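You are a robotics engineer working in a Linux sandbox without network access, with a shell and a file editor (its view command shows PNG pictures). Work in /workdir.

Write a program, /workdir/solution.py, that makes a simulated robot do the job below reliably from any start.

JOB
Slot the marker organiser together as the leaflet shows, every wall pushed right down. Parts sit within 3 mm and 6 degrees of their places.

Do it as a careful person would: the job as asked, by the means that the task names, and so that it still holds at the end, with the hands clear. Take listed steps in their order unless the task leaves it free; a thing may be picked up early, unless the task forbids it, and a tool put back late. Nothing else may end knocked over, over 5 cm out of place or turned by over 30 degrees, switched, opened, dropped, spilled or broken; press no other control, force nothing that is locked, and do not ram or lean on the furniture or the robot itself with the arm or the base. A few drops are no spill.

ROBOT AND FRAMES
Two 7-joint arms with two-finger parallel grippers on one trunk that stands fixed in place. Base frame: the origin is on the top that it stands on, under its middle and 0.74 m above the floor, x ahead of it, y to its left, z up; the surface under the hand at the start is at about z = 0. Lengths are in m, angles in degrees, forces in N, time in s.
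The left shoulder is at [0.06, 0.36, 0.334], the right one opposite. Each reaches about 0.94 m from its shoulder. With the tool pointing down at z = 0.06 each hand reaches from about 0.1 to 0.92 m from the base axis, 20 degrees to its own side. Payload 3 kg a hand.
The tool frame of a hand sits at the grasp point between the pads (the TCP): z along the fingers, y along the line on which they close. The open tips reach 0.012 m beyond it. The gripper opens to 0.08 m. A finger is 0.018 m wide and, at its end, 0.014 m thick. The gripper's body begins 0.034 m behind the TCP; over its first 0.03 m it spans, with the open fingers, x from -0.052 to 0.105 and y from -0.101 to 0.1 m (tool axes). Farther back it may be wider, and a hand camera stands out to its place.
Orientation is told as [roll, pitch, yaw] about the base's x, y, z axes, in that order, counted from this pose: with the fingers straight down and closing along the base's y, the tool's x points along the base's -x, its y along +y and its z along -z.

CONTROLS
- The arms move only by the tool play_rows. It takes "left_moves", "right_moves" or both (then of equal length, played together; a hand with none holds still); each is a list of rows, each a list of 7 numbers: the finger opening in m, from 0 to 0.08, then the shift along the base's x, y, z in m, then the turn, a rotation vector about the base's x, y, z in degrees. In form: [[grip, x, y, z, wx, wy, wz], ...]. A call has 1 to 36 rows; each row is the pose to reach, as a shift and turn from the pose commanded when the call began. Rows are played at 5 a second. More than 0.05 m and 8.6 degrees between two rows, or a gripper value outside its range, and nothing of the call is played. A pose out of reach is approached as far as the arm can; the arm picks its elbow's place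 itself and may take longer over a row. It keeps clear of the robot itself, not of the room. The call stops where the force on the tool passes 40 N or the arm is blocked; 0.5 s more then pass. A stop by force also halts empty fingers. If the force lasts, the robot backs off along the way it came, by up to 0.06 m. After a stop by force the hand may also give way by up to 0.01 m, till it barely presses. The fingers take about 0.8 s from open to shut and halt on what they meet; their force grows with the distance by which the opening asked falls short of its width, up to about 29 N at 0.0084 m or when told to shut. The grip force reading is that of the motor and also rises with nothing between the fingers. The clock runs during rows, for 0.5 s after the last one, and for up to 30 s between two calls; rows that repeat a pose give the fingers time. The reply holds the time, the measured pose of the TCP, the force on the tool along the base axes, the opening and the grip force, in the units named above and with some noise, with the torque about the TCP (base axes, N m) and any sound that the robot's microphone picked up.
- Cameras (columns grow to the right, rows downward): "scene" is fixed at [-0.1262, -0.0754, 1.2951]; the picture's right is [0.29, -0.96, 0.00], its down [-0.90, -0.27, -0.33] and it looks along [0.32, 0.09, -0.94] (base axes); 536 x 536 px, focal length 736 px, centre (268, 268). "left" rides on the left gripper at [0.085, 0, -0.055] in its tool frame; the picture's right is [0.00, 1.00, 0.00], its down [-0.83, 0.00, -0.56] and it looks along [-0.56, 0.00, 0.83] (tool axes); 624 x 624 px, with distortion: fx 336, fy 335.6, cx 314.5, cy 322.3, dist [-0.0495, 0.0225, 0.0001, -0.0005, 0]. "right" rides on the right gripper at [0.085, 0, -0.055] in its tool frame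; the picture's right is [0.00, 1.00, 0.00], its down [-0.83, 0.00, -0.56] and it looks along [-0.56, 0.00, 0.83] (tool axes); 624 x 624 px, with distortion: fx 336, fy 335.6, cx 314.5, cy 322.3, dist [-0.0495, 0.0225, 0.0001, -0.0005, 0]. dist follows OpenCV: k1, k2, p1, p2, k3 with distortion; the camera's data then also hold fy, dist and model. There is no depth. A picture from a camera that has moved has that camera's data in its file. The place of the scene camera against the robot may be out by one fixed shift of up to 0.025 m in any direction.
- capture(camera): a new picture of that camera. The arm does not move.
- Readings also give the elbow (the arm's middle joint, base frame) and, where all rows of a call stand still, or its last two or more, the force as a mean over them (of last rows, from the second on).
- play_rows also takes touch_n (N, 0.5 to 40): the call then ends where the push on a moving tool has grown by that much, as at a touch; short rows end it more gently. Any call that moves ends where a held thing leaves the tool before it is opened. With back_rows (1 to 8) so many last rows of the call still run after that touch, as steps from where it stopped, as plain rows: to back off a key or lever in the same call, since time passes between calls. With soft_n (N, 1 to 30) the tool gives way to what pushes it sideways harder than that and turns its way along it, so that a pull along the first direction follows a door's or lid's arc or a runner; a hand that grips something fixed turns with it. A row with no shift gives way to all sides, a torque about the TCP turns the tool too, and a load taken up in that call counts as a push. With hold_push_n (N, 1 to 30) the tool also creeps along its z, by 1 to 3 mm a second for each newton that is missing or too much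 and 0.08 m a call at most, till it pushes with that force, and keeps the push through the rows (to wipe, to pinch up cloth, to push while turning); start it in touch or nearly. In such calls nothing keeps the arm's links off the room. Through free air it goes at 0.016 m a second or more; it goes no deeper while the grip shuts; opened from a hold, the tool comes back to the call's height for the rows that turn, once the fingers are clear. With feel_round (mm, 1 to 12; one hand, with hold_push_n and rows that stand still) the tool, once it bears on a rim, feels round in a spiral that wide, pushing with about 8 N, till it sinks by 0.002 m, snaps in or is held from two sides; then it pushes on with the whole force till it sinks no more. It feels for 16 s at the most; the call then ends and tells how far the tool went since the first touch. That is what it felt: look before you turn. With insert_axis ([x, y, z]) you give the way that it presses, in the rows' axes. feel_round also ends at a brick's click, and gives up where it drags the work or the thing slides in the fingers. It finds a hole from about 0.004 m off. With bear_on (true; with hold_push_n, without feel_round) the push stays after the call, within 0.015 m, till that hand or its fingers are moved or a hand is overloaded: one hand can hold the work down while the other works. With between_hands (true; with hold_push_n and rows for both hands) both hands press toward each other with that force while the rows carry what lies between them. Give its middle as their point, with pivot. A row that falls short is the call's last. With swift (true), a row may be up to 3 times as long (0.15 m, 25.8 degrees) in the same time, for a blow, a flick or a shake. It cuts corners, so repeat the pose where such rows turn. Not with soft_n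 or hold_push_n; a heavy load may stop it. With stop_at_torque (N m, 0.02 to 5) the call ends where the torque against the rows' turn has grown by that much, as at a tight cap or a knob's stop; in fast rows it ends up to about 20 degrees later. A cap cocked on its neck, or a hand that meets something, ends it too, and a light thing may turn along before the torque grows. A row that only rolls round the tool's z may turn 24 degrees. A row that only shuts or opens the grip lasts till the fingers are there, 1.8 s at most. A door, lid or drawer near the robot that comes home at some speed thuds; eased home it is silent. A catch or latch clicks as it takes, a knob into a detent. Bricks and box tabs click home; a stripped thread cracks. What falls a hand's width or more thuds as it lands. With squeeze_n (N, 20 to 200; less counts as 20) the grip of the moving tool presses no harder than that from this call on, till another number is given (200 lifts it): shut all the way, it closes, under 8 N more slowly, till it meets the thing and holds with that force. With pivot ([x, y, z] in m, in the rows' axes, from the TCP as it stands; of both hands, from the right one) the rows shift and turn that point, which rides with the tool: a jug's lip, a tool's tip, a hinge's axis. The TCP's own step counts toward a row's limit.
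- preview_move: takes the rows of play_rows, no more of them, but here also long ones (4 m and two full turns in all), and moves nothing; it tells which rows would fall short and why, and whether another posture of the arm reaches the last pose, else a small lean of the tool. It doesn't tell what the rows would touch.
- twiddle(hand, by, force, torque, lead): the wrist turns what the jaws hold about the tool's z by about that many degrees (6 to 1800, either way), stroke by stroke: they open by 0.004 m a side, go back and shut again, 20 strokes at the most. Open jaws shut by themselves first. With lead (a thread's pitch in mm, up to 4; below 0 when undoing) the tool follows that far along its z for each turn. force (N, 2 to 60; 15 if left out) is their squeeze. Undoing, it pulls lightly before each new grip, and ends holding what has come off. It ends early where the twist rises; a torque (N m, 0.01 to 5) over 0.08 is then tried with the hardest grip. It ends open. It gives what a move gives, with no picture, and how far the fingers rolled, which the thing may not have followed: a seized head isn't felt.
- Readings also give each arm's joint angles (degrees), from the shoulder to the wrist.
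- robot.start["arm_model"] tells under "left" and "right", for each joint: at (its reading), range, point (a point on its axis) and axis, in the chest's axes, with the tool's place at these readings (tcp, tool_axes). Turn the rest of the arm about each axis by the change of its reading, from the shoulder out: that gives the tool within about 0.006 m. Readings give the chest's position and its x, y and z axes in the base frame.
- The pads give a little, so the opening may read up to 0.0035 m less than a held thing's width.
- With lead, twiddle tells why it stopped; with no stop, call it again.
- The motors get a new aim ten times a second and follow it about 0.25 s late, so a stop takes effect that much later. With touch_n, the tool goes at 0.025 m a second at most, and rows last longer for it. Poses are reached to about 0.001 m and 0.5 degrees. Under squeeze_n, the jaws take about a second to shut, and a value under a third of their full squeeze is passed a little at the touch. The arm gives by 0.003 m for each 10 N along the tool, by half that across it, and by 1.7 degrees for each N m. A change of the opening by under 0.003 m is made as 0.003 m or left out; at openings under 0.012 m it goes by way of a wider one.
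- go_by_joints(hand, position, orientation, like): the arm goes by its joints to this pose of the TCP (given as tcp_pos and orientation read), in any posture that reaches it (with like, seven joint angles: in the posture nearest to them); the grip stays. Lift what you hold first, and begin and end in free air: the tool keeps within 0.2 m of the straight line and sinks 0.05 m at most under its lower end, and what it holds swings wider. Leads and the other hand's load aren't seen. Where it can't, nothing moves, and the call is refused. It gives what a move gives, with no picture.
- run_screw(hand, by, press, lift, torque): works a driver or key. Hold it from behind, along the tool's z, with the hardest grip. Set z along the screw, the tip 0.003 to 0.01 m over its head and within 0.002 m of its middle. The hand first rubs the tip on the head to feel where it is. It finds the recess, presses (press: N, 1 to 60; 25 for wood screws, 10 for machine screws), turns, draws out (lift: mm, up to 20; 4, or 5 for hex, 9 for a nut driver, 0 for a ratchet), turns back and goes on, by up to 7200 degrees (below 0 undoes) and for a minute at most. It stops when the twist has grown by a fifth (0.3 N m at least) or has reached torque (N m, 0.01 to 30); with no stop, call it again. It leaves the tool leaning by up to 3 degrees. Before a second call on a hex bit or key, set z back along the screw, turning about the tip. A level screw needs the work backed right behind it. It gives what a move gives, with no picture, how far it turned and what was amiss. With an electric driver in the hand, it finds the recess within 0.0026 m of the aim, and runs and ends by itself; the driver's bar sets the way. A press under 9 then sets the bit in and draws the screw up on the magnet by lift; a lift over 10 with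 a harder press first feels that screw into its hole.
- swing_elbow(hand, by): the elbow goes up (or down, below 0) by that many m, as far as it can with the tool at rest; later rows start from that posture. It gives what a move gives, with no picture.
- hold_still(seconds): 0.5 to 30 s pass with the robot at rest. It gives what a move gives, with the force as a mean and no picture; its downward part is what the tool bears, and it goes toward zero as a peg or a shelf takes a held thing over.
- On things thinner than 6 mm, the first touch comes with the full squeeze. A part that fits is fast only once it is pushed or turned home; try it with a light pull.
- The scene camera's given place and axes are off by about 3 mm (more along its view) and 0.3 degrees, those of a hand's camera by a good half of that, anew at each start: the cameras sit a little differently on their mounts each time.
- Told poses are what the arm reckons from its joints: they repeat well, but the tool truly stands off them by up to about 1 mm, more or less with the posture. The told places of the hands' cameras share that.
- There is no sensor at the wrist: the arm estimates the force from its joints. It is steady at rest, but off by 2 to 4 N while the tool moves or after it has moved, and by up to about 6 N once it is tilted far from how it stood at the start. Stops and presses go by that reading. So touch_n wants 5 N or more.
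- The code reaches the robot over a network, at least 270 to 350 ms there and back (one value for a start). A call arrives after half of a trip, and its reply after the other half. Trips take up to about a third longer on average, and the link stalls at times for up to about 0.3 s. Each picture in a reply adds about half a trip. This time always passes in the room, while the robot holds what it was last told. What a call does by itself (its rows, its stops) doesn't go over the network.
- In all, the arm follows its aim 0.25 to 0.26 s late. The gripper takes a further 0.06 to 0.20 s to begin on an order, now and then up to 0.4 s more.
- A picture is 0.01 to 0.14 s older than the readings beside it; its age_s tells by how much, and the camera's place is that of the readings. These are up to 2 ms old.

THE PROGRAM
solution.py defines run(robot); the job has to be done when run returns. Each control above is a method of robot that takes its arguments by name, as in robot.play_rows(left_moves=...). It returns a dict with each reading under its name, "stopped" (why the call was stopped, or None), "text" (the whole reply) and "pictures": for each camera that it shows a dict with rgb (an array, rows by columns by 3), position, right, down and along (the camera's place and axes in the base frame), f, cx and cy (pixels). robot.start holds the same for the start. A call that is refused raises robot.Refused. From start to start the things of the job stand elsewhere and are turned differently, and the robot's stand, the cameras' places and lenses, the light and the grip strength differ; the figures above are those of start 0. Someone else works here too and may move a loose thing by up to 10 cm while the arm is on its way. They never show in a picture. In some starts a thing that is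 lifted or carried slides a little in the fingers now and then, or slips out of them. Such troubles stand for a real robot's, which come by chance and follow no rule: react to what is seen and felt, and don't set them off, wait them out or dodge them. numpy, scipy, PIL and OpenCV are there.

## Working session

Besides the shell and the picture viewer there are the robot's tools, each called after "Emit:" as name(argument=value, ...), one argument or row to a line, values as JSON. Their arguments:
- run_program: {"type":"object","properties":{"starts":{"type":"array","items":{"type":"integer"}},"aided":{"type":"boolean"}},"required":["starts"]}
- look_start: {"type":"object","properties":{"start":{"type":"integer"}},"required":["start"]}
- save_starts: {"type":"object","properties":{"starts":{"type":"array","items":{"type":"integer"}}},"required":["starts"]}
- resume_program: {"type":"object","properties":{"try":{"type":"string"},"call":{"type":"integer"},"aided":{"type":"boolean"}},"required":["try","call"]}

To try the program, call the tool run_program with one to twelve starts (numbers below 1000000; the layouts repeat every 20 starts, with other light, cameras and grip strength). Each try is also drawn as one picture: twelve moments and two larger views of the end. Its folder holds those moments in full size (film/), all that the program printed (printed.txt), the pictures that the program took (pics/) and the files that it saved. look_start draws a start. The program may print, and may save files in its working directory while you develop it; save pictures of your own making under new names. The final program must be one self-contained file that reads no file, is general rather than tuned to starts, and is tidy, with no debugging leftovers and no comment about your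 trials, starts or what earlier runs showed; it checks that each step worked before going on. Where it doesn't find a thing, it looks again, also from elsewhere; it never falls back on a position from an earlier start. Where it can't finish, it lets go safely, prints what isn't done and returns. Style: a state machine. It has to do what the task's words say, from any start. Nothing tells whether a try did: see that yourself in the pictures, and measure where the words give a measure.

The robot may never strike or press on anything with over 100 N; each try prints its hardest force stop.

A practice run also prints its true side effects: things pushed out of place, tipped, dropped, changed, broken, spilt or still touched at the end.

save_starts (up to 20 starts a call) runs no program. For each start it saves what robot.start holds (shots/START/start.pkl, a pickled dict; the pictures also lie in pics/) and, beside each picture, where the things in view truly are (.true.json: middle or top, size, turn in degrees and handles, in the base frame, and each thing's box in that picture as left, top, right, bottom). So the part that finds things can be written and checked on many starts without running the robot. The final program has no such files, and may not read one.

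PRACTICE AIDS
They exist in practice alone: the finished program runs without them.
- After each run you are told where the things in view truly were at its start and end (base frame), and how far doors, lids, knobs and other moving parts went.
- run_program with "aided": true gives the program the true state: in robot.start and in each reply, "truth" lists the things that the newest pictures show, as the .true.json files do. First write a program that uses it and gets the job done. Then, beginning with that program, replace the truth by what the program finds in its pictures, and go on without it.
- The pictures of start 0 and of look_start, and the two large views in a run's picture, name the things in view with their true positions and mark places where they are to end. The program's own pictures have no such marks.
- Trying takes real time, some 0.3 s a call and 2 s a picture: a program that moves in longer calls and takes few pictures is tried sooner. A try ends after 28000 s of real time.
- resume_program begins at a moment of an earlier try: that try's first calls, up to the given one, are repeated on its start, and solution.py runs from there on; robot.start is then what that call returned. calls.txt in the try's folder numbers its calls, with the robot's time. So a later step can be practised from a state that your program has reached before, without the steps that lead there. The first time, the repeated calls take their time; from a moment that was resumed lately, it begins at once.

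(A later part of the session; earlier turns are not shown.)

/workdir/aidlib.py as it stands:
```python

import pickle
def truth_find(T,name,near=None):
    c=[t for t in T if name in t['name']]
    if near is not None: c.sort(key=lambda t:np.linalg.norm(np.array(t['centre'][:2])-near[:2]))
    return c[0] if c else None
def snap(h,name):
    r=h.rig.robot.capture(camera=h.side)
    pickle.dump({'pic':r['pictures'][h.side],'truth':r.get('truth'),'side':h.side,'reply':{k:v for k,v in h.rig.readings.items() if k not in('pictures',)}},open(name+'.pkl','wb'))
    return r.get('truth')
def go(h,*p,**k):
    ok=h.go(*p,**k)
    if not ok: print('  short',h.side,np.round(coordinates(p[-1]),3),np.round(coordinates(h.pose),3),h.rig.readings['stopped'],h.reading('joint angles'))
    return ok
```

```bash
cd /workdir; ls; ls runs; wc -l src/*.py aid3.py aidlib.py dev.py tools.py; cat src/a_geo.py src/b_kit.py
```

```text
aid1.py
aid2.py
aid3.py
aided1.py
aided2.py
aidlib.py
dev.py
lib0.py
lib1.py
my
pics
runs
shots
solution.py
src
start0
tools.py
002_start1
003_start6
004_start4
005_start4
006_start4
007_start4
008_start4
009_start13
010_start0
011_start5
012_start0
012_start1
012_start2
012_start3
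012_start7
012_start9
013_start1
013_start7
014_start0
014_start1
014_start2
014_start3
014_start4
014_start9
015_start3
016_start3
  132 src/a_geo.py
   49 src/b_kit.py
  222 src/c_vis.py
  152 src/d_arm.py
   77 src/e_world.py
   99 aid3.py
   14 aidlib.py
   34 dev.py
   31 tools.py
  810 total
import cv2
import numpy as np
from scipy.spatial.transform import Rotation

MM = 0.001
DEG = np.pi / 180
X, Y, Z = np.eye(3)
RNG = np.random.default_rng(0)


def frame(position=(0, 0, 0), roll=0.0, pitch=0.0, yaw=0.0):
    """A 4 x 4 pose from a position and turns about x, y and z in degrees."""
    pose = np.eye(4)
    pose[:3, :3] = Rotation.from_euler("xyz", [roll, pitch, yaw], degrees=True).as_matrix()
    pose[:3, 3] = position
    return pose


def nudge(step):
    """A 4 x 4 pose from a shift and a rotation vector in radians."""
    pose = np.eye(4)
    pose[:3, :3] = Rotation.from_rotvec(step[3:]).as_matrix()
    pose[:3, 3] = step[:3]
    return pose


def between(first, second):
    """The shift and rotation vector from one pose to another, in the first one's axes."""
    pose = inv(first) @ second
    return np.r_[pose[:3, 3], Rotation.from_matrix(pose[:3, :3]).as_rotvec()]


def inv(pose):
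    out = np.eye(4)
    out[:3, :3] = pose[:3, :3].T
    out[:3, 3] = -pose[:3, :3].T @ pose[:3, 3]
    return out


def carry(pose, points):
    return np.asarray(points) @ pose[:3, :3].T + pose[:3, 3]


def unit(vectors):
    return vectors / (np.linalg.norm(vectors, axis=-1, keepdims=True) + 1e-12)


def spread(shift_mm, turn_deg):
    """Standard deviations of a pose: three shifts and three turns."""
    return np.r_[np.ones(3) * shift_mm * MM, np.ones(3) * turn_deg * DEG]


class Prism:
    """A solid whose outline (anticlockwise, in mm) lies in its x-z plane and is drawn out along y."""

    CELL = 0.25 * MM
    RIM = 12 * MM

    def __init__(self, outline, y_from, y_to):
        self.outline = np.array(outline, float) * MM
        (x0, z0), (x1, z1) = self.outline.min(0), self.outline.max(0)
        self.low, self.high = np.array([x0, y_from * MM, z0]), np.array([x1, y_to * MM, z1])
        self.field = None
        if len(outline) > 4:
            size = np.ceil(((self.high - self.low)[[2, 0]] + 2 * self.RIM) / self.CELL).astype(int)
            solid = np.zeros(size, np.uint8)
            corners = (self.outline - [x0, z0] + self.RIM) / self.CELL
            cv2.fillPoly(solid, [np.round(corners * 16).astype(np.int32)], 1, shift=4)
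            self.field = self.CELL * (cv2.distanceTransform(1 - solid, cv2.DIST_L2, 5)
                                      - cv2.distanceTransform(solid, cv2.DIST_L2, 5) + 1.0 * solid)
        self.edges = self.edge_points()

    @classmethod
    def box(cls, xs, ys, zs):
        return cls([(xs[0], zs[0]), (xs[1], zs[0]), (xs[1], zs[1]), (xs[0], zs[1])], *ys)

    def distance(self, points):
        """Roughly how far points are from the solid; below zero inside it."""
        gaps = np.maximum(self.low - points, points - self.high)
        far = np.linalg.norm(np.maximum(gaps, 0), axis=-1) + np.minimum(gaps.max(-1), 0)
        if self.field is None:
            return far
        cell = np.round((points - self.low + self.RIM) / self.CELL).astype(int)
        flat = self.field[np.clip(cell[..., 2], 0, self.field.shape[0] - 1),
                          np.clip(cell[..., 0], 0, self.field.shape[1] - 1)]
        return np.maximum(far, np.where(flat > 0, np.hypot(flat, np.maximum(gaps[..., 1], 0)), flat))

    def blocks(self, points, eye, margin):
        """Which of the points the solid, grown by a margin, hides from the eye."""
        rays = eye - points
        rays = np.where(np.abs(rays) < 1e-9, 1e-9, rays)
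        a, b = (self.low - margin - points) / rays, (self.high + margin - points) / rays
        enter, leave = np.maximum(np.minimum(a, b).max(1), 0), np.minimum(np.maximum(a, b).min(1), 1)
        hit = enter < leave
        if self.field is not None and hit.any():
            share = enter[hit, None] + (leave - enter)[hit, None] * np.linspace(0.03, 0.97, 12)
            probes = points[hit, None] + share[..., None] * rays[hit, None]
            hit[hit] = (self.distance(probes) < margin).any(1)
        return hit

    def skin(self, pitch):
        """Points all over the bounding box's faces."""
        axes = [np.linspace(a, b, max(2, int(np.ceil((b - a) / pitch)) + 1)) for a, b in zip(self.low, self.high)]
        points = np.stack(np.meshgrid(*axes), -1).reshape(-1, 3)
        return points[((points == self.low) | (points == self.high)).any(1)]

    def inside(self, pitch, margin=0.0):
        """Points on the mid-plane, at least a margin within the outline."""
        xs, zs = (np.arange(self.low[i] + pitch / 2, self.high[i], pitch) for i in (0, 2))
        points = np.stack(np.meshgrid(xs, [(self.low[1] + self.high[1]) / 2], zs), -1).reshape(-1, 3)
        return points[self.distance(points) < -margin]

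    def edge_points(self, pitch=3 * MM):
        """Rows of point, tangent and the two faces' normals, spread along every convex edge."""
        rows = []

        def add(start, end, first, second):
            length = np.linalg.norm(end - start)
            count = max(1, int(length / pitch))
            if length > 3.5 * MM:
                for share in (np.arange(count) + 1) / (count + 1):
                    rows.append([start + share * (end - start), (end - start) / length, first, second])

        corners = np.insert(self.outline, 1, 0, axis=1)
        sides = unit(np.roll(corners, -1, 0) - corners)
        normals = np.cross(Y, sides)
        for i, corner in enumerate(corners):
            for y, face in ((self.low[1], -Y), (self.high[1], Y)):
                add(corner + y * Y, corners[(i + 1) % len(corners)] + y * Y, normals[i], face)
            if normals[i - 1] @ sides[i] < 0:
                add(corner + self.low[1] * Y, corner + self.high[1] * Y, normals[i - 1], normals[i])
        return np.array(rows)


# ---------------------------------------------------------------- the kit, in mm

GROOVES = {"blue": 60, "red": 20, "orange": -20, "yellow": -60}
HEIGHTS = {"blue": 91, "red": 77, "orange": 63, "yellow": 49}
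SLOTS = (0, 36, -36, 72, -72)
BASE_HEIGHT, GROOVE_DEPTH, MAT, RAIL_HEIGHT = 20, 8, 9, 14


def slot(middle, edge, end):
    """The corners of a slot with a chamfered mouth, cut from one edge of an outline."""
    way = np.sign(end - edge)
    side = [(4.4, edge), (2.4, edge + 2 * way), (2.4, end)]
    return [(middle - way * x, z) for x, z in side] + [(middle + way * x, z) for x, z in side[::-1]]


def long_wall(height):
    top = [corner for x in sorted(SLOTS, reverse=True) for corner in slot(x, height, 29)]
    return Prism([(-84, 0.2), (84, 0.2), (85, 1), (85, height - 1.5), (83.5, height), *top,
                  (-83.5, height), (-85, height - 1.5), (-85, 1)], -2, 2)


def cross_wall():
    """Its tall end is at +x."""
    foot = [corner for x in sorted(GROOVES.values()) for corner in slot(x, 0.2, 21)]
    return Prism([(-73.5, 0.2), *foot, (73.5, 0.2), (75, 1.5), (75, 87), (71, 87),
                  (-73, 37.8), (-75, 35.7), (-75, 1.5)], -2, 2)


def base_plate():
    """Its label is at -x, and its grooves run along y."""
    return Prism.box((-82, 82), (-96.2, 96.2), (0, BASE_HEIGHT - 0.4))


def label_sheet():
    return Prism.box((-79.6, -66.4), (-35.1, 35.1), (BASE_HEIGHT, BASE_HEIGHT + 0.3))


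def finger_solids():
    """Boxes round the finger on the +y side of a shut hand, in its tool frame."""
    return [Prism.box((-9, 9), (0, 14), (-8, 12)), Prism.box((-10, 10), (3, 21), (-16, -8)),
            Prism.box((-11, 11), (7, 27), (-25, -16)), Prism.box((-12, 12), (8, 32), (-34, -25))]


def body_solids():
    """Boxes round a hand's body, connector, camera and wrist, in its tool frame."""
    return [Prism.box((-30, 30), (-101, 101), (-110, -34)), Prism.box((-53, -30), (-40, 40), (-80, -35)),
            Prism.box((30, 106), (-20, 20), (-90, -42)), Prism.box((-55, 55), (-55, 55), (-290, -105))]
```

```bash
cd /workdir; cat src/c_vis.py
```

```text
# ---------------------------------------------------------------- seeing

PAINTS = {
    "blue": [(40, 58, 165), (60, 82, 185)],
    "red": [(130, 34, 33), (150, 60, 60)],
    "orange": [(145, 72, 25), (160, 90, 42)],
    "yellow": [(135, 120, 33), (150, 135, 52)],
    "birch": [(90, 78, 54), (100, 88, 67)],
    "walnut": [(94, 68, 44), (100, 76, 54)],
    "mat": [(43, 52, 49)],
    "white": [(100, 101, 100), (92, 100, 108)],
}


def balanced(rgb):
    """The picture without its colour cast, judged first by the hand's body and then by the mat."""
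    rgb = cv2.GaussianBlur(rgb.astype(np.float32), (0, 0), 0.6)
    body = np.median(rgb[-24:-4, 100:-100].reshape(-1, 3), 0)
    rgb *= np.clip(body[1] / body * [0.98, 1, 1.03], 0.75, 1.3).astype(np.float32)
    pixels = cv2.blur(rgb, (5, 5))[:-200:4, ::4].reshape(-1, 3)
    mat = pixels[(np.linalg.norm(unit(pixels) - unit(np.array(PAINTS["mat"][0])), axis=1) < 0.07)
                 & (pixels[:, 1] > 30) & (pixels[:, 1] < 110)]
    if len(mat) > 400:
        gain = PAINTS["mat"][0] / np.median(mat / mat[:, 1:2], 0)
        rgb *= (gain / gain[1]).astype(np.float32)
    return rgb


def likeness(rgb, paint):
    """From 0 to 1: how well colours pass for a paint, compared with the other paints."""
    hue = unit(rgb + 1)
    misses = {name: 2 - 2 * (hue @ unit(np.array(shades, np.float32)).T).max(-1) for name, shades in PAINTS.items()}
    return np.exp((np.min(list(misses.values()), 0) - misses[paint]) / (2 * 0.05 ** 2))


class Thing:
    """Something with a pose that pictures can correct. With a host, it rides on that."""

    def __init__(self, name, pose, shape=None, paint=None, host=None):
        self.name, self.local, self.shape, self.paint, self.host = name, pose, shape, paint, host
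        self.doubt = None

    @property
    def pose(self):
        return self.local if self.host is None else self.host.pose @ self.local

    def put(self, pose, host=None):
        self.host, self.local = host, pose if host is None else inv(host.pose) @ pose


class View:
    """One picture of a hand camera."""

    def __init__(self, picture, mount):
        self.picture, self.mount = picture, mount
        self.told = np.eye(4)
        self.told[:3] = np.transpose([picture[key] for key in ("right", "down", "along", "position")])
        u, _, vt = np.linalg.svd(self.told[:3, :3])
        self.told[:3, :3] = u @ vt
        self.slack = Thing("slack", np.eye(4))
        self.rgb = balanced(picture["rgb"])
        self.screens = []

    @property
    def eye(self):
        return self.told @ self.slack.pose @ self.mount.pose

    def project(self, points):
        """Pixel positions of points; those that are not in the picture are flagged."""
        local = carry(inv(self.eye), points)
        depth = np.maximum(local[..., 2], 1e-3)
        x, y = local[..., 0] / depth, local[..., 1] / depth
        r2 = np.minimum(x * x + y * y, 4)
        k1, k2, p1, p2, k3 = self.picture.get("dist", np.zeros(5))
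        radial = 1 + r2 * (k1 + r2 * (k2 + r2 * k3))
        u = self.picture["cx"] + self.picture["f"] * (x * radial + 2 * p1 * x * y + p2 * (r2 + 2 * x * x))
        v = self.picture["cy"] + self.picture.get("fy", self.picture["f"]) * (
            y * radial + p1 * (r2 + 2 * y * y) + 2 * p2 * x * y)
        rows, columns = self.rgb.shape[:2]
        return np.stack([u, v], -1), (depth > 0.01) & (u > 3) & (u < columns - 4) & (v > 3) & (v < rows - 4)

    def hidden(self, points, things):
        """Which points are hidden by the hands or by the given things."""
        eye = self.eye[:3, 3]
        lifted = points + 1.0 * MM * unit(eye - points)
        hidden = np.zeros(len(points), bool)
        solids = [(pose, shape, 1.5 * MM) for pose, shape in self.screens]
        for pose, shape, margin in solids + [(thing.pose, thing.shape, -0.1 * MM) for thing in things]:
            back = inv(pose)
            if shape.distance(carry(back, eye)) > 3 * MM:
                hidden |= shape.blocks(carry(back, lifted), carry(back, eye), margin)
        return hidden


def lookup(image, pixels):
    flat = pixels.reshape(len(pixels), -1, 2).astype(np.float32)
    values = cv2.remap(image, flat, None, cv2.INTER_LINEAR, borderMode=cv2.BORDER_REPLICATE)
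    return values.reshape(pixels.shape[:-1] + image.shape[2:])


class Outline:
    """The visible edge points of a thing in a view, each with the picture's edges near it."""

    def __init__(self, thing, view, scene, reach):
        self.thing, self.view, self.reach = thing, view, reach
        edges, turn = thing.shape.edges, thing.pose[:3, :3]
        points, eye = carry(thing.pose, edges[:, 0]), view.eye
        facing = np.einsum("nkj,nj->nk", edges[:, 2:] @ turn.T, unit(eye[:3, 3] - points))
        keep = view.project(points)[1] & (facing.max(1) > 0) & (facing.min(1) <= 0)
        keep[keep] = ~view.hidden(points[keep], scene)
        self.count = int(keep.sum())
        if not self.count:
            return
        edges, points = edges[keep], points[keep]
        self.points = points
        self.pixels = view.project(points)[0]
        slopes = np.stack([view.project(points + 1e-5 * axis)[0] - self.pixels for axis in (X, Y, Z)], -1) / 1e-5
        along = np.einsum("nij,nj->ni", slopes, edges[:, 1] @ turn.T)
        tangent = unit(along)
        self.normal = tangent[:, ::-1] * [1, -1]
        gain = np.einsum("ni,nij->nj", self.normal, slopes)
        outward = np.sign((gain * ((edges[:, 2] + edges[:, 3]) @ turn.T)).sum(1) + 1e-12)[:, None]
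        self.normal, self.gain = self.normal * outward, gain * outward
        self.trust = np.clip(np.linalg.norm(along, axis=1) * 3 * MM / 3.0, 0, 1)
        self.find_edges(tangent, reach)

    def find_edges(self, tangent, reach):
        steps = np.arange(-reach - 3, reach + 3.1, 0.5)
        line = self.pixels[:, None] + steps[:, None] * self.normal[:, None]
        profile = np.mean([lookup(self.view.rgb, line + k * tangent[:, None]) for k in (-1.5, 0, 1.5)], 0)
        slope = (profile[:, 6:-2] - profile[:, 2:-6]) / 2
        inner, outer = profile[:, :-8], profile[:, 8:]
        own = unit(np.array(PAINTS[self.thing.paint][0]))
        shade = slope @ own
        strength = np.sqrt(np.maximum((slope ** 2).sum(-1) - 0.85 * shade ** 2, 0))
        before, here, after = strength[:, :-2], strength[:, 1:-1], strength[:, 2:]
        inside, outside = likeness(inner, self.thing.paint), likeness(outer, self.thing.paint)
        weight = (here > before) * (here >= after) * here ** 2 / (here ** 2 + 1.5 ** 2)
        weight *= (inside * (1 - 0.7 * outside))[:, 1:-1]
        place = steps[5:-5] + 0.25 * (before - after) / np.minimum(before - 2 * here + after, -1e-6)
        best = np.argsort(-weight, 1)[:, :3 + reach // 6]
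        self.offsets = np.take_along_axis(place, best, 1)
        self.weights = np.take_along_axis(weight, best, 1)

    def table(self, shifts, blur):
        """Like match, for many sets of shifts at once, without the distances."""
        grid = np.arange(-self.reach - 6, self.reach + 6.1, 0.5)
        fits = (self.weights[:, None] * np.exp(-0.5 * ((self.offsets[:, None] - grid[:, None]) / blur) ** 2)).max(-1)
        return fits[np.arange(self.count), np.clip(np.round((shifts - grid[0]) * 2), 0, len(grid) - 1).astype(int)]

    def match(self, shifts, blur):
        """For shifts along the normals: how well each point meets an edge, and how far off that is."""
        misses = self.offsets - shifts[..., None]
        fits = self.weights * np.exp(-0.5 * (misses / blur) ** 2)
        best = fits.argmax(-1)[..., None]
        return np.take_along_axis(fits, best, -1)[..., 0], np.take_along_axis(misses, best, -1)[..., 0]

    def slopes(self, variable):
        """How the points shift along their normals with a step of a pose, or None if they do not."""
        if variable in (self.thing, self.thing.host):
            pose, sign = variable.pose, 1
        elif variable in (self.view.mount, self.view.slack):
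            pose, sign = self.view.eye, -1
        else:
            return None
        gain = sign * self.gain @ pose[:3, :3]
        return np.c_[gain, np.cross(carry(inv(pose), self.points), gain)]


def outlines(things, views, scene, reach):
    found = [Outline(thing, view, scene, reach) for thing in things for view in views]
    return [outline for outline in found if outline.count]


def search(variable, lines, sigma, pivot=(0, 0, 0)):
    """Shift a pose to where the outlines meet most edges, by sampling steps of shrinking size."""
    basis = np.eye(6)
    basis[3:, :3] = np.cross(pivot, np.eye(3))
    basis *= sigma[:, None]
    slopes = [basis @ line.slopes(variable).T for line in lines]
    best = np.zeros((1, 6))
    for size, count, blur in ((1, 2500, 2.5), (0.25, 1200, 1.5), (0.08, 600, 1.0)):
        steps = best[np.arange(count) % len(best)] + RNG.normal(size=(count, 6)) * size
        steps[:len(best)] = best
        score = -0.5 * (steps ** 2).sum(1)
        for line, slope in zip(lines, slopes):
            score += line.table(steps @ slope, blur) @ line.trust
        best = steps[np.argsort(-score)[:12]]
    variable.local = variable.local @ nudge(best[0] @ basis)


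def refine(things, views, scene, priors, reaches=(4, 3)):
    """Least squares on the matched edges. Priors map each free pose to its mean and standard deviations."""
    free = list(priors)
    stiffness = np.concatenate([priors[variable][1] ** -2.0 for variable in free])
    for reach in reaches:
        lines = outlines(things, views, scene, reach)
        slopes = [np.hstack([np.zeros((line.count, 6)) if line.slopes(v) is None else line.slopes(v) for v in free])
                  for line in lines]
        drift = np.concatenate([between(priors[variable][0], variable.local) for variable in free])
        step = np.zeros(len(drift))
        for blur in reach * np.array([0.6, 0.45, 0.3, 0.25, 0.25]):
            normal, pull = np.diag(stiffness), -stiffness * (drift + step)
            for line, slope in zip(lines, slopes):
                weight, miss = line.match(slope @ step, blur)
                weighted = slope.T * weight * line.trust
                normal, pull = normal + weighted @ slope, pull + weighted @ miss
            step += np.linalg.solve(normal, pull)
        for i, variable in enumerate(free):
            variable.local = variable.local @ nudge(step[6 * i:6 * i + 6])
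    doubt = np.sqrt(np.diag(np.linalg.inv(normal)))
    for i, variable in enumerate(free):
        variable.doubt = doubt[6 * i:6 * i + 6]


def support(thing, views, scene):
    """The share of a thing's visible edge points that lie on edges of the pictures, and their number."""
    lines = outlines([thing], views, scene, 3)
    total = sum(line.trust.sum() for line in lines)
    return sum(line.match(np.zeros(line.count), 1.2)[0] @ line.trust for line in lines) / (total + 1e-6), total
```

```bash
cd /workdir; cat src/d_arm.py src/e_world.py
```

```text
# ---------------------------------------------------------------- moving

DOWN = np.diag([-1.0, 1, -1, 1])
CAMERA = np.array([0.085, 0, -0.055])


def wrapped(angle):
    return (angle + 180) % 360 - 180


def tool_pose(position, yaw, lean=(0, 0)):
    """A tool pose from its yaw and from its lean, a rotation vector about x and y in degrees."""
    return nudge(np.r_[position, np.array(lean) * DEG, 0]) @ frame(yaw=yaw) @ DOWN


def shortest_turn(start, end):
    axis = np.cross(start, end)
    return unit(axis) * np.arctan2(np.linalg.norm(axis), start @ end)


def coordinates(pose):
    """Position, lean and yaw of a tool pose."""
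    lean = shortest_turn(-Z, pose[:3, 2])
    upright = nudge(np.r_[0, 0, 0, -lean]) @ pose @ DOWN
    return np.r_[pose[:3, 3], lean[:2] / DEG, np.arctan2(upright[1, 0], upright[0, 0]) / DEG]


def shifted(pose, shift):
    return frame(shift) @ pose


def viewpoint(target, azimuth, elevation, distance, yaw, aside=18):
    """The tool pose whose camera sees a target from a given side, clear of the fingers."""
    outward = frame(pitch=-elevation, yaw=azimuth)[:3, 0]
    pose = tool_pose((0, 0, 0), yaw)
    gaze = pose[:3, :3] @ [-np.sin(aside * DEG), 0, np.cos(aside * DEG)]
    pose = nudge(np.r_[0, 0, 0, shortest_turn(gaze, -outward)]) @ pose
    return shifted(pose, target + distance * outward - pose[:3, :3] @ CAMERA)


FINGER, BODY = finger_solids(), body_solids()
FINGER_SKIN = np.vstack([solid.skin(3.5 * MM) for solid in FINGER])
BODY_SKIN = np.vstack([solid.skin(pitch * MM) for solid, pitch in zip(BODY, (7, 9, 9, 20))])


def finger_poses(opening):
    return [frame((0, opening / 2, 0)), frame((0, -opening / 2, 0), yaw=180)]


def hand_solids(pose, opening):
    return [(pose, solid) for solid in BODY] + [(pose @ side, solid) for side in finger_poses(opening)
                                                for solid in FINGER]


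def hand_points(opening):
    return np.vstack([BODY_SKIN] + [carry(side, FINGER_SKIN) for side in finger_poses(opening)])


class Hand:
    """One arm with its gripper and camera."""

    def __init__(self, rig, side):
        self.rig, self.side = rig, side
        model = rig.robot.start["arm_model"][side]
        self.shoulder = np.array(model["point"][0][:2])
        self.outward = np.sign(self.shoulder[1])
        self.other = None
        self.wrist_range = model["range"][-1]
        self.wrist_sense = np.sign(np.dot(model["axis"][-1], -np.array(model["tool_axes"][2])))
        self.mount = Thing("mount", np.eye(4))
        self.grip = min(self.opening, 0.08)

    def reading(self, name):
        return self.rig.readings[f"{self.side}_{name}"]

    @property
    def pose(self):
        return frame(self.reading("tcp_pos"), *self.reading("orientation")) @ DOWN

    @property
    def opening(self):
        return self.reading("gripper_width")

    def bearing(self, point):
        return np.arctan2(*(point[:2] - self.shoulder)[::-1]) / DEG

    def route(self, poses):
        """Coordinates from here through the poses, with each yaw on the side that the wrist can turn to."""
        stops = [coordinates(self.pose)]
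        for pose in poses:
            stop = coordinates(pose)
            swing = wrapped(self.bearing(stop) - self.bearing(stops[0]))
            yaws = stops[-1][5] + wrapped(stop[5] - stops[-1][5]) + np.array([0, -360, 360])
            wrist = self.reading("joint angles")[-1] + self.wrist_sense * (yaws - stops[0][5] - swing)
            stop[5] = yaws[np.argmin(np.maximum(np.abs(wrist - np.mean(self.wrist_range)), 160))]
            stops.append(stop)
        return stops

    def path(self, poses, step=0.04, turn=8.0):
        """Tool poses at most one step apart, from here through the poses."""
        stops, path = self.route(poses), []
        for start, end in zip(stops, stops[1:]):
            change = end - start
            angle = np.linalg.norm(change[3:5]) + abs(change[5])
            count = max(1, int(np.ceil(max(np.linalg.norm(change[:3]) / step, angle / turn))))
            path += [start + change * (k + 1) / count for k in range(count)]
        return [tool_pose(stop[:3], stop[5], stop[3:5]) for stop in path]

    def rows(self, origin, path):
        turns = Rotation.from_matrix([pose[:3, :3] @ origin[:3, :3].T for pose in path]).as_rotvec(degrees=True)
        return {f"{self.side}_moves": [[float(self.grip), *map(float, pose[:3, 3] - origin[:3, 3]), *map(float, turn)]
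                                       for pose, turn in zip(path, turns)]}

    def play(self, path, **options):
        """Play a path that starts at the measured pose. Gives the reason if it was stopped."""
        origin = self.pose
        for i in range(0, len(path), 36):
            self.rig.readings = self.rig.robot.play_rows(**self.rows(origin, path[i:i + 36]), **options)
            origin = path[i:i + 36][-1]
            if self.rig.readings["stopped"] or not self.near(origin, 0.02, 8):
                break
        return self.rig.readings["stopped"]

    def near(self, pose, distance=3 * MM, angle=2):
        miss = between(self.pose, pose)
        return np.linalg.norm(miss[:3]) < distance and np.linalg.norm(miss[3:]) < angle * DEG

    def go(self, *poses, step=0.04, **options):
        """Move through the poses. True if the hand arrived."""
        return not self.play(self.path(poses, step), **options) and self.near(poses[-1])

        self.grip = opening
        self.play([self.pose])

    def reaches(self, *poses):
        preview = self.rig.robot.preview_move(**self.rows(self.pose, self.path(poses, 0.25, 45)))
        return "every row is in reach" in preview["text"]

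    def look(self):
        view = View(self.rig.robot.capture(camera=self.side)["pictures"][self.side], self.mount)
        view.screens = [solid for hand in self.rig.hands for solid in hand_solids(hand.pose, hand.opening)]
        return view


class Rig:
    def __init__(self, robot):
        self.robot, self.readings = robot, robot.start
        self.hands = self.left, self.right = Hand(self, "left"), Hand(self, "right")
        self.left.other, self.right.other = self.right, self.left


# ---------------------------------------------------------------- the bench and what stands on it

class Wall(Thing):
    """A wall of the kit. Its seat is where it belongs, in the base's frame."""

    def __init__(self, name, shape, paint, seat=None):
        super().__init__(name, None, shape, paint)
        self.seat = seat
        self.is_cross = paint == "birch"
        self.points = np.vstack([shape.edges[:, 0], shape.inside(4 * MM)])

    def height(self, x):
        """The height of the top edge at a place along the wall, slots aside."""
        if not self.is_cross:
            return self.shape.high[2]
        return np.interp(x, [-73 * MM, 71 * MM], [37.8 * MM, 87 * MM])


class Bench:
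    """What is known about the board, the base and the walls."""

    def __init__(self):
        self.base = Thing("base", None, base_plate(), "walnut")
        self.label = Thing("label", np.eye(4), label_sheet(), "white", self.base)
        floor = (BASE_HEIGHT - GROOVE_DEPTH) * MM
        self.long_walls = [Wall(name, long_wall(HEIGHTS[name]), name, frame((x * MM, 0, floor), yaw=90))
                           for name, x in GROOVES.items()]
        shape = cross_wall()
        self.cross_walls = [Wall("cross wall", shape, "birch") for _ in SLOTS]
        self.board = self.leaflet = None
        self.rails = []

    @property
    def walls(self):
        return [wall for wall in self.long_walls + self.cross_walls if wall.local is not None]

    @property
    def built(self):
        return [self.base] + [wall for wall in self.walls if wall.host is self.base]

    @property
    def things(self):
        return ([] if self.base.local is None else [self.base]) + self.walls + self.rails

    def set_board(self, pose, depth, width):
        """The leaflet leans back behind the board; that whole strip is kept clear."""
        self.board = Thing("board", pose, Prism.box((-depth / 2, depth / 2), (-width / 2, width / 2), (-20, MAT)), "mat")
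        self.leaflet = Thing("leaflet", pose @ frame((depth / 2 * MM, 0, 0)),
                             Prism([(15, 0), (240, 0), (240, 270), (200, 272), (158, 270)], -450, 450))

    def add_rack(self, walls, gauge):
        """Two rails run square under a row of walls."""
        pose = walls[0].pose
        feet = carry(inv(pose), [wall.pose[:3, 3] for wall in walls]) / MM
        span = (feet[:, 1].min() - 15, feet[:, 1].max() + 15)
        for x in np.median(feet[:, 0]) + np.array([-gauge, gauge]):
            self.rails.append(Thing("rail", pose, Prism.box((x - 6, x + 6), span, (0, RAIL_HEIGHT)), "birch"))

    def solids(self, *without):
        return [(thing.pose, thing.shape) for thing in self.things + [self.board, self.leaflet]
                if thing is not None and thing not in without]


def clearance(points, solids, enough=0.03):
    """The least distance from points to the table top or any solid, up to a limit."""
    least = min(enough, points[:, 2].min())
    low, high = points.min(0), points.max(0)
    for pose, shape in solids:
        middle = carry(pose, (shape.low + shape.high) / 2)
        reach = np.abs(pose[:3, :3]) @ (shape.high - shape.low) / 2 + enough
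        if (middle + reach > low).all() and (middle - reach < high).all():
            close = points[(np.abs(points - middle) < reach).all(1)]
            if len(close):
                least = min(least, shape.distance(carry(inv(pose), close)).min())
    return least
```

```bash
cd /workdir; cat aidlib.py aid3.py dev.py tools.py
```

```text
import pickle
def truth_find(T,name,near=None):
    c=[t for t in T if name in t['name']]
    if near is not None: c.sort(key=lambda t:np.linalg.norm(np.array(t['centre'][:2])-near[:2]))
    return c[0] if c else None
def snap(h,name):
    r=h.rig.robot.capture(camera=h.side)
    pickle.dump({'pic':r['pictures'][h.side],'truth':r.get('truth'),'side':h.side,'reply':{k:v for k,v in h.rig.readings.items() if k not in('pictures',)}},open(name+'.pkl','wb'))
    return r.get('truth')
def go(h,*p,**k):
    ok=h.go(*p,**k)
    if not ok: print('  short',h.side,np.round(coordinates(p[-1]),3),np.round(coordinates(h.pose),3),h.rig.readings['stopped'],h.reading('joint angles'))
    return ok
def s6(v): return np.r_[v[:3]/MM,v[3:]/DEG].round(2).tolist()
NS=[0]
def look(h,name):
    r=h.rig.robot.capture(camera=h.side)
    pickle.dump({'pic':r['pictures'][h.side],'truth':r.get('truth'),'side':h.side,'reply':{k:v for k,v in h.rig.readings.items() if k not in('pictures',)}},open(name+'.pkl','wb'))
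    view=View(r['pictures'][h.side],h.mount); view.screens=[s for hand in h.rig.hands for s in hand_solids(hand.pose,hand.opening)]
    view.truth=r.get('truth'); return view
def measure(B,H,wall,name):
    own,obs=look(H,name+'_own'),look(H.other,name+'_obs'); views=[own,obs]; scene=B.things
    fixed=B.built+[B.label]
    search(B.base,outlines(fixed,[own],scene,20),spread((2.5,2.5,.3),(.1,.1,1)))
    search(obs.slack,outlines(fixed,[obs],scene,8),spread(1.5,.1))
    pri={own.slack:(np.eye(4),spread(.5,.08)),obs.slack:(np.eye(4),spread(1,.15)),B.base:(B.base.local,spread((3,3,.7),(.2,.2,1)))}
    for w in B.built[1:]: pri[w]=(w.local,spread((1,.3,1),(1,.5,.2)))
    refine(fixed,views,scene,pri,(5,))
    pivot=inv(wall.local)[:3,3]
    search(wall,outlines([wall],[obs],scene,24),spread((3,.1,3),(.1,3,.1)),pivot)
    search(wall,outlines([wall],views,scene,8),spread((1,.1,1),(.1,.5,.1)),pivot)
    pri[wall]=(clamp(wall.local),spread((3,.2,3),(.2,3,.2)))
    refine(fixed+[wall],views,scene,pri,(5,3,3))
    return views
def clamp(local):
    n=local[:3,1]; out=nudge(np.r_[0,0,0,shortest_turn(n,Y*np.sign(n[1]))])@local; out[1,3]=0; return out
def insert(B,H,wall,name,hover,view):
    O=H.other
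    for k,hs in enumerate(((hover+0.008,hover+0.003),(hover-0.002,))):
        views=measure(B,H,wall,f'{name}_{k}')
        at=lambda h:B.base.pose@frame((0,0,h))@wall.seat
        print(name,'err',s6(between(at(0),wall.pose)),'sup',[round(float(support(wall,[v],B.things)[0]),2) for v in views],end=' ')
        for h in hs: H.go(at(h)@inv(wall.local)); print('->',s6(between(at(h),wall.pose)),end=' ')
        print()
    start=H.pose; goal=B.base.pose@wall.seat@inv(wall.local); log=[]
    n=int(hover/0.004)+4
    for k in range(n):
        H.rig.readings=H.rig.robot.play_rows(**{H.side+'_moves':[[0,0,0,-0.002,0,0,0],[0,0,0,-0.004,0,0,0]]})
        d=(H.pose[:3,3]-goal[:3,3])/MM; cmd=(start[2,3]-goal[2,3])/MM-4*(k+1)
        log.append(f"{d[2]:.1f}:{(d[2]-cmd)/0.3:.0f}")
        if H.rig.readings['stopped'] or d[2]-cmd>(7.5 if wall.is_cross and d[2]>1 else 3.5): break
    print('   push',' '.join(log),H.reading('force'),H.reading('moment'),s6(between(goal,H.pose)),H.rig.readings.get('sound',''))
    H.play([frame((0,0,min(0.007,(d[2]-cmd)*MM)))@H.pose])
    wall.put(wall.pose,B.base); H.set_grip(0.014); H.go(shifted(H.pose,[0,0,0.07]))
    views=[look(H,name+'_done_own'),look(O,name+'_done_obs')]
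    pri={views[0].slack:(np.eye(4),spread(.5,.08)),views[1].slack:(np.eye(4),spread(1,.15)),B.base:(B.base.local,spread((3,3,.7),(.2,.2,1)))}
    search(wall,outlines([wall],views,B.things,12),spread((1,.3,3),(1,1,.2)))
    for w in B.built[1:]: pri[w]=(w.local,spread((1,.3,1),(1,.5,.2)))
    refine(B.built+[B.label],views,B.things,pri,(5,3))
    t=truth_find(views[1].truth,wall.name,wall.pose[:3,3])
    print('   seated',s6(between(wall.seat,wall.local)),'true',t['foot_top_z'],t['tilt'],'base',(B.base.pose[:2,3]*1000).round(1)); return between(wall.seat,wall.local)[2]<0.003
def run(robot):
    rig=Rig(robot); L,R=rig.hands; TP=tool_pose; B=Bench()
    rest={L:TP([0.45,0.42,0.55],-100),R:TP([0.45,-0.42,0.55],100)}
    for h in rig.hands: go(h,shifted(h.pose,[0,0,0.38-h.pose[2,3]]),rest[h])
    for h in (L,R):
        s=h.outward
        if h is L:
            go(h,TP([0.36,0.05,0.36],0,(0,25))); T=look(h,'top').truth
            c=truth_find(T,'base')['centre']; B.base.put(frame((c[0],c[1],0.009)))
            for w in B.long_walls: c=truth_find(T,w.name)['centre']; w.put(frame((c[0],c[1],0.009),yaw=90))
            for w,t in zip(B.cross_walls,sorted([t for t in T if 'cross' in t['name']],key=lambda t:-t['centre'][1])): w.put(frame((*t['centre'][:2],0.009),yaw=t['yaw']))
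            B.add_rack(B.long_walls,50); B.add_rack(B.cross_walls,40)
        views=[]; c=B.base.pose[:3,3]+[0,0,0.02]
        for i,(az,el,dist,yaw) in enumerate(((180,75,0.24,0),(-90*s,70,0.24,90*s),(0,65,0.24,-180*s),(90*s,70,0.24,-90*s))):
            go(h,viewpoint(c,az,el,dist,yaw)); views.append(look(h,f'{h.side}_cal{i}'))
        use=[B.base,B.label]+B.long_walls
        search(h.mount,outlines(use,views,B.things,14),spread((2,2,3),0.2))
        pri={h.mount:(np.eye(4),spread((2,2,4),0.2)),B.base:(B.base.local,spread((3,3,.5),(.2,.2,1)))}
        for w in B.long_walls: pri[w]=(w.local,spread((1,1,.5),(1,.3,.5)))
        for v in views: pri[v.slack]=(np.eye(4),spread(.3,.04))
        refine(use,views,B.things,pri,(5,3,3)); print(h.side,s6(between(np.eye(4),h.mount.local)))
        go(h,TP([0.36,0.25*s,0.36],-100*s),rest[h])
    jobs=[(w,R,dep) for w,dep in zip(B.long_walls,(.012,.012,.004,.004))]+[(w,L,0.010) for w in B.cross_walls]
    for i,(wall,H,dep) in enumerate(jobs):
        name=wall.name[:3]+str(i); O=H.other; w=wall.pose[:3,3]
        if wall.is_cross:
            wall.seat=frame((0,SLOTS[i-4]*MM,0.02)); gx=0.008; grasp=TP((gx,0,wall.height(gx)-dep),0); hover=0.080
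            if i==4: go(R,TP([0.36,-0.25,0.36],100),rest[R])
        else:
            for off in (-0.018,-0.054):
                if np.hypot(max(0,w[0]-0.1-0.06),max(0,0.36-w[1]-off-0.032))>0.095: break
            grasp=TP((off,0,wall.height(0)-dep),0); hover=0.012
        for attempt in range(3):
            g=wall.pose@grasp; H.grip=0.018
            go(H,shifted(g,[0,0,0.24-g[2,3]]),shifted(g,[0,0,0.07])); v=look(H,name+'_rack')
            search(wall,outlines([wall],[v],B.things,12),spread((2,1,.3),(1,.2,.3)))
            refine([wall],[v],B.things,{wall:(wall.local,spread((1,1,.3),(.5,.2,.5)))})
            t=truth_find(v.truth,wall.name,wall.pose[:3,3]); 
            if t['tilt']>5: print('fallen'); return
            g=wall.pose@grasp; g=TP(g[:3,3],coordinates(g)[5]); go(H,g,step=0.02); H.set_grip(0)
            wall.put(wall.pose,H); wall.local=clamp(wall.local)
            up=0.125 if wall.is_cross else 0.105; goal=B.base.pose@frame((0,0,hover+0.013))@wall.seat@inv(wall.local)
            go(H,shifted(g,[0,0,up]),shifted(g,[0,0.1 if wall.is_cross else -0.15,up]),shifted(goal,[0,0,g[2,3]+up-goal[2,3]]),goal,step=0.02)
            if H.opening>0.002: break
            print('lost',name); wall.put(g@wall.local)
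        c=carry(B.base.pose@wall.seat,(0,0,0.03))
        vp=viewpoint(c+[0,0,0.04],-80,25,0.3,100,25) if wall.is_cross else viewpoint(c,65,35,0.3,-115,25)
        O.grip=0.08; go(O,shifted(vp,[0,0,0.1]),vp)
        if not insert(B,H,wall,name,hover,vp): break
        go(O,shifted(vp,[0,0,0.1]),rest[O]); go(H,shifted(H.pose,[0,0,0.24-H.pose[2,3]]))
    print([s6(between(w.seat,w.local)) for w in B.built[1:]])
import sys,glob,pickle,time
sys.path.insert(0,'/workdir')
for f in sorted(glob.glob('/workdir/src/*.py')): exec(compile(open(f).read(),f,'exec'))
def load(p): return pickle.load(open(p,'rb'))
def draw(view,outlines,out=None,scale=2,crop=None):
    im=cv2.resize(view.picture['rgb'][:,:,::-1],None,fx=scale,fy=scale,interpolation=cv2.INTER_CUBIC)
    for o in outlines:
        if not o.count or o.view is not view: continue
        f,m=o.match(np.zeros(o.count),1.5)
        for p,n,ff,mm in zip(o.pixels,o.normal,f,m):
            q=(p+0.5)*scale-0.5
            cv2.circle(im,tuple(np.round(q*8).astype(int)),10,(0,255,0) if ff>0.25 else (0,0,255),-1,cv2.LINE_AA,3)
    im=np.rot90(im,2).copy()
    if out: cv2.imwrite(out,im)
    return im
np.set_printoptions(precision=2,suppress=True,linewidth=200)
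def show6(v): return np.r_[v[:3]/MM,v[3:]/DEG].round(2)
def dview(d,mounts):
    side=d.get('side'); v=View(d['pic'],mounts[side]); r=d['reply']
    v.screens=[x for s in ('left','right') for x in hand_solids(tool_pose_r(r,s),r[s+'_gripper_width'])]
    return v
def tool_pose_r(reply,side):
    return frame(reply[side+'_tcp_pos'],*reply[side+'_orientation'])@np.diag([-1,1,-1,1.])
def from_truth(t):
    n=t['name']; c=t['centre']
    if 'base' in n: return Thing('base',frame([c[0],c[1],0.009],yaw=t['yaw']+90),base_plate(),'walnut')
    if 'cross' in n: return Thing('cross',frame([c[0],c[1],t['foot_top_z'][0]],yaw=t['yaw']),cross_wall(),'birch')
    if 'long' in n: k=n.split()[0]; return Thing(k,frame([c[0],c[1],t['foot_top_z'][0]],yaw=t['yaw']),long_wall(HEIGHTS[k]),k)
def wire(view,items,scale=1.5):
    im=cv2.resize(view.picture['rgb'][:,:,::-1],None,fx=scale,fy=scale,interpolation=cv2.INTER_CUBIC)
    for pose,shape,col in items:
        uv,ok=view.project(carry(pose,shape.edges[:,0]))
        for p in uv[ok]: cv2.circle(im,tuple(np.round(((p+.5)*scale-.5)*8).astype(int)),7,col,-1,cv2.LINE_AA,3)
    return np.rot90(im,2).copy()
import pickle,numpy as np,cv2
def load(p): return pickle.load(open(p,'rb'))
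def proj(pic,P):
    P=np.asarray(P,float); d=P-pic['position']
    x=d@pic['right']; y=d@pic['down']; z=d@pic['along']
    x=x/z; y=y/z
    k=pic.get('dist')
    if k is not None:
        r2=x*x+y*y; q=1+k[0]*r2+k[1]*r2*r2+k[4]*r2**3
        x,y=x*q+2*k[2]*x*y+k[3]*(r2+2*x*x), y*q+k[2]*(r2+2*y*y)+2*k[3]*x*y
    return np.stack([pic['f']*x+pic['cx'],pic.get('fy',pic['f'])*y+pic['cy']],-1)
def rect(pic,o,u,v,ur,vr,s=5,grid=10):
    a=np.arange(ur[0]*s,ur[1]*s)/s/1000; b=np.arange(vr[1]*s,vr[0]*s,-1)/s/1000
    P=np.array(o)+a[None,:,None]*np.array(u)+b[:,None,None]*np.array(v)
    uv=proj(pic,P).astype(np.float32)
    im=cv2.remap(pic['rgb'][:,:,::-1],uv[...,0],uv[...,1],cv2.INTER_CUBIC)
    if grid:
        for g in range(int(np.ceil(ur[0]/grid))*grid,ur[1],grid):
            c=int((g-ur[0])*s); cv2.line(im,(c,0),(c,10),(255,255,255),1); cv2.putText(im,str(g),(c-10,22),0,0.35,(255,255,255),1)
            for h in range(int(np.ceil(vr[0]/grid))*grid,vr[1],grid): cv2.circle(im,(c,int((vr[1]-h)*s)),1,(255,255,255),-1)
        for g in range(int(np.ceil(vr[0]/grid))*grid,vr[1],grid):
            c=int((vr[1]-g)*s); cv2.putText(im,str(g),(0,c+3),0,0.35,(255,255,255),1)
    return im
def sheet(D,names,cols=3,out='my/c.png',scale=1.0):
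    ims=[]
    for n in names:
        im=np.rot90(load(f'{D}/{n}.pkl')['pic']['rgb'][:,:,::-1],2).copy()
        if scale!=1: im=cv2.resize(im,None,fx=scale,fy=scale,interpolation=cv2.INTER_AREA)
        cv2.putText(im,n,(5,18),0,0.6,(0,0,255),2); ims.append(im)
    while len(ims)%cols: ims.append(ims[0]*0)
    cv2.imwrite(out,np.vstack([np.hstack(ims[i:i+cols]) for i in range(0,len(ims),cols)]))
```

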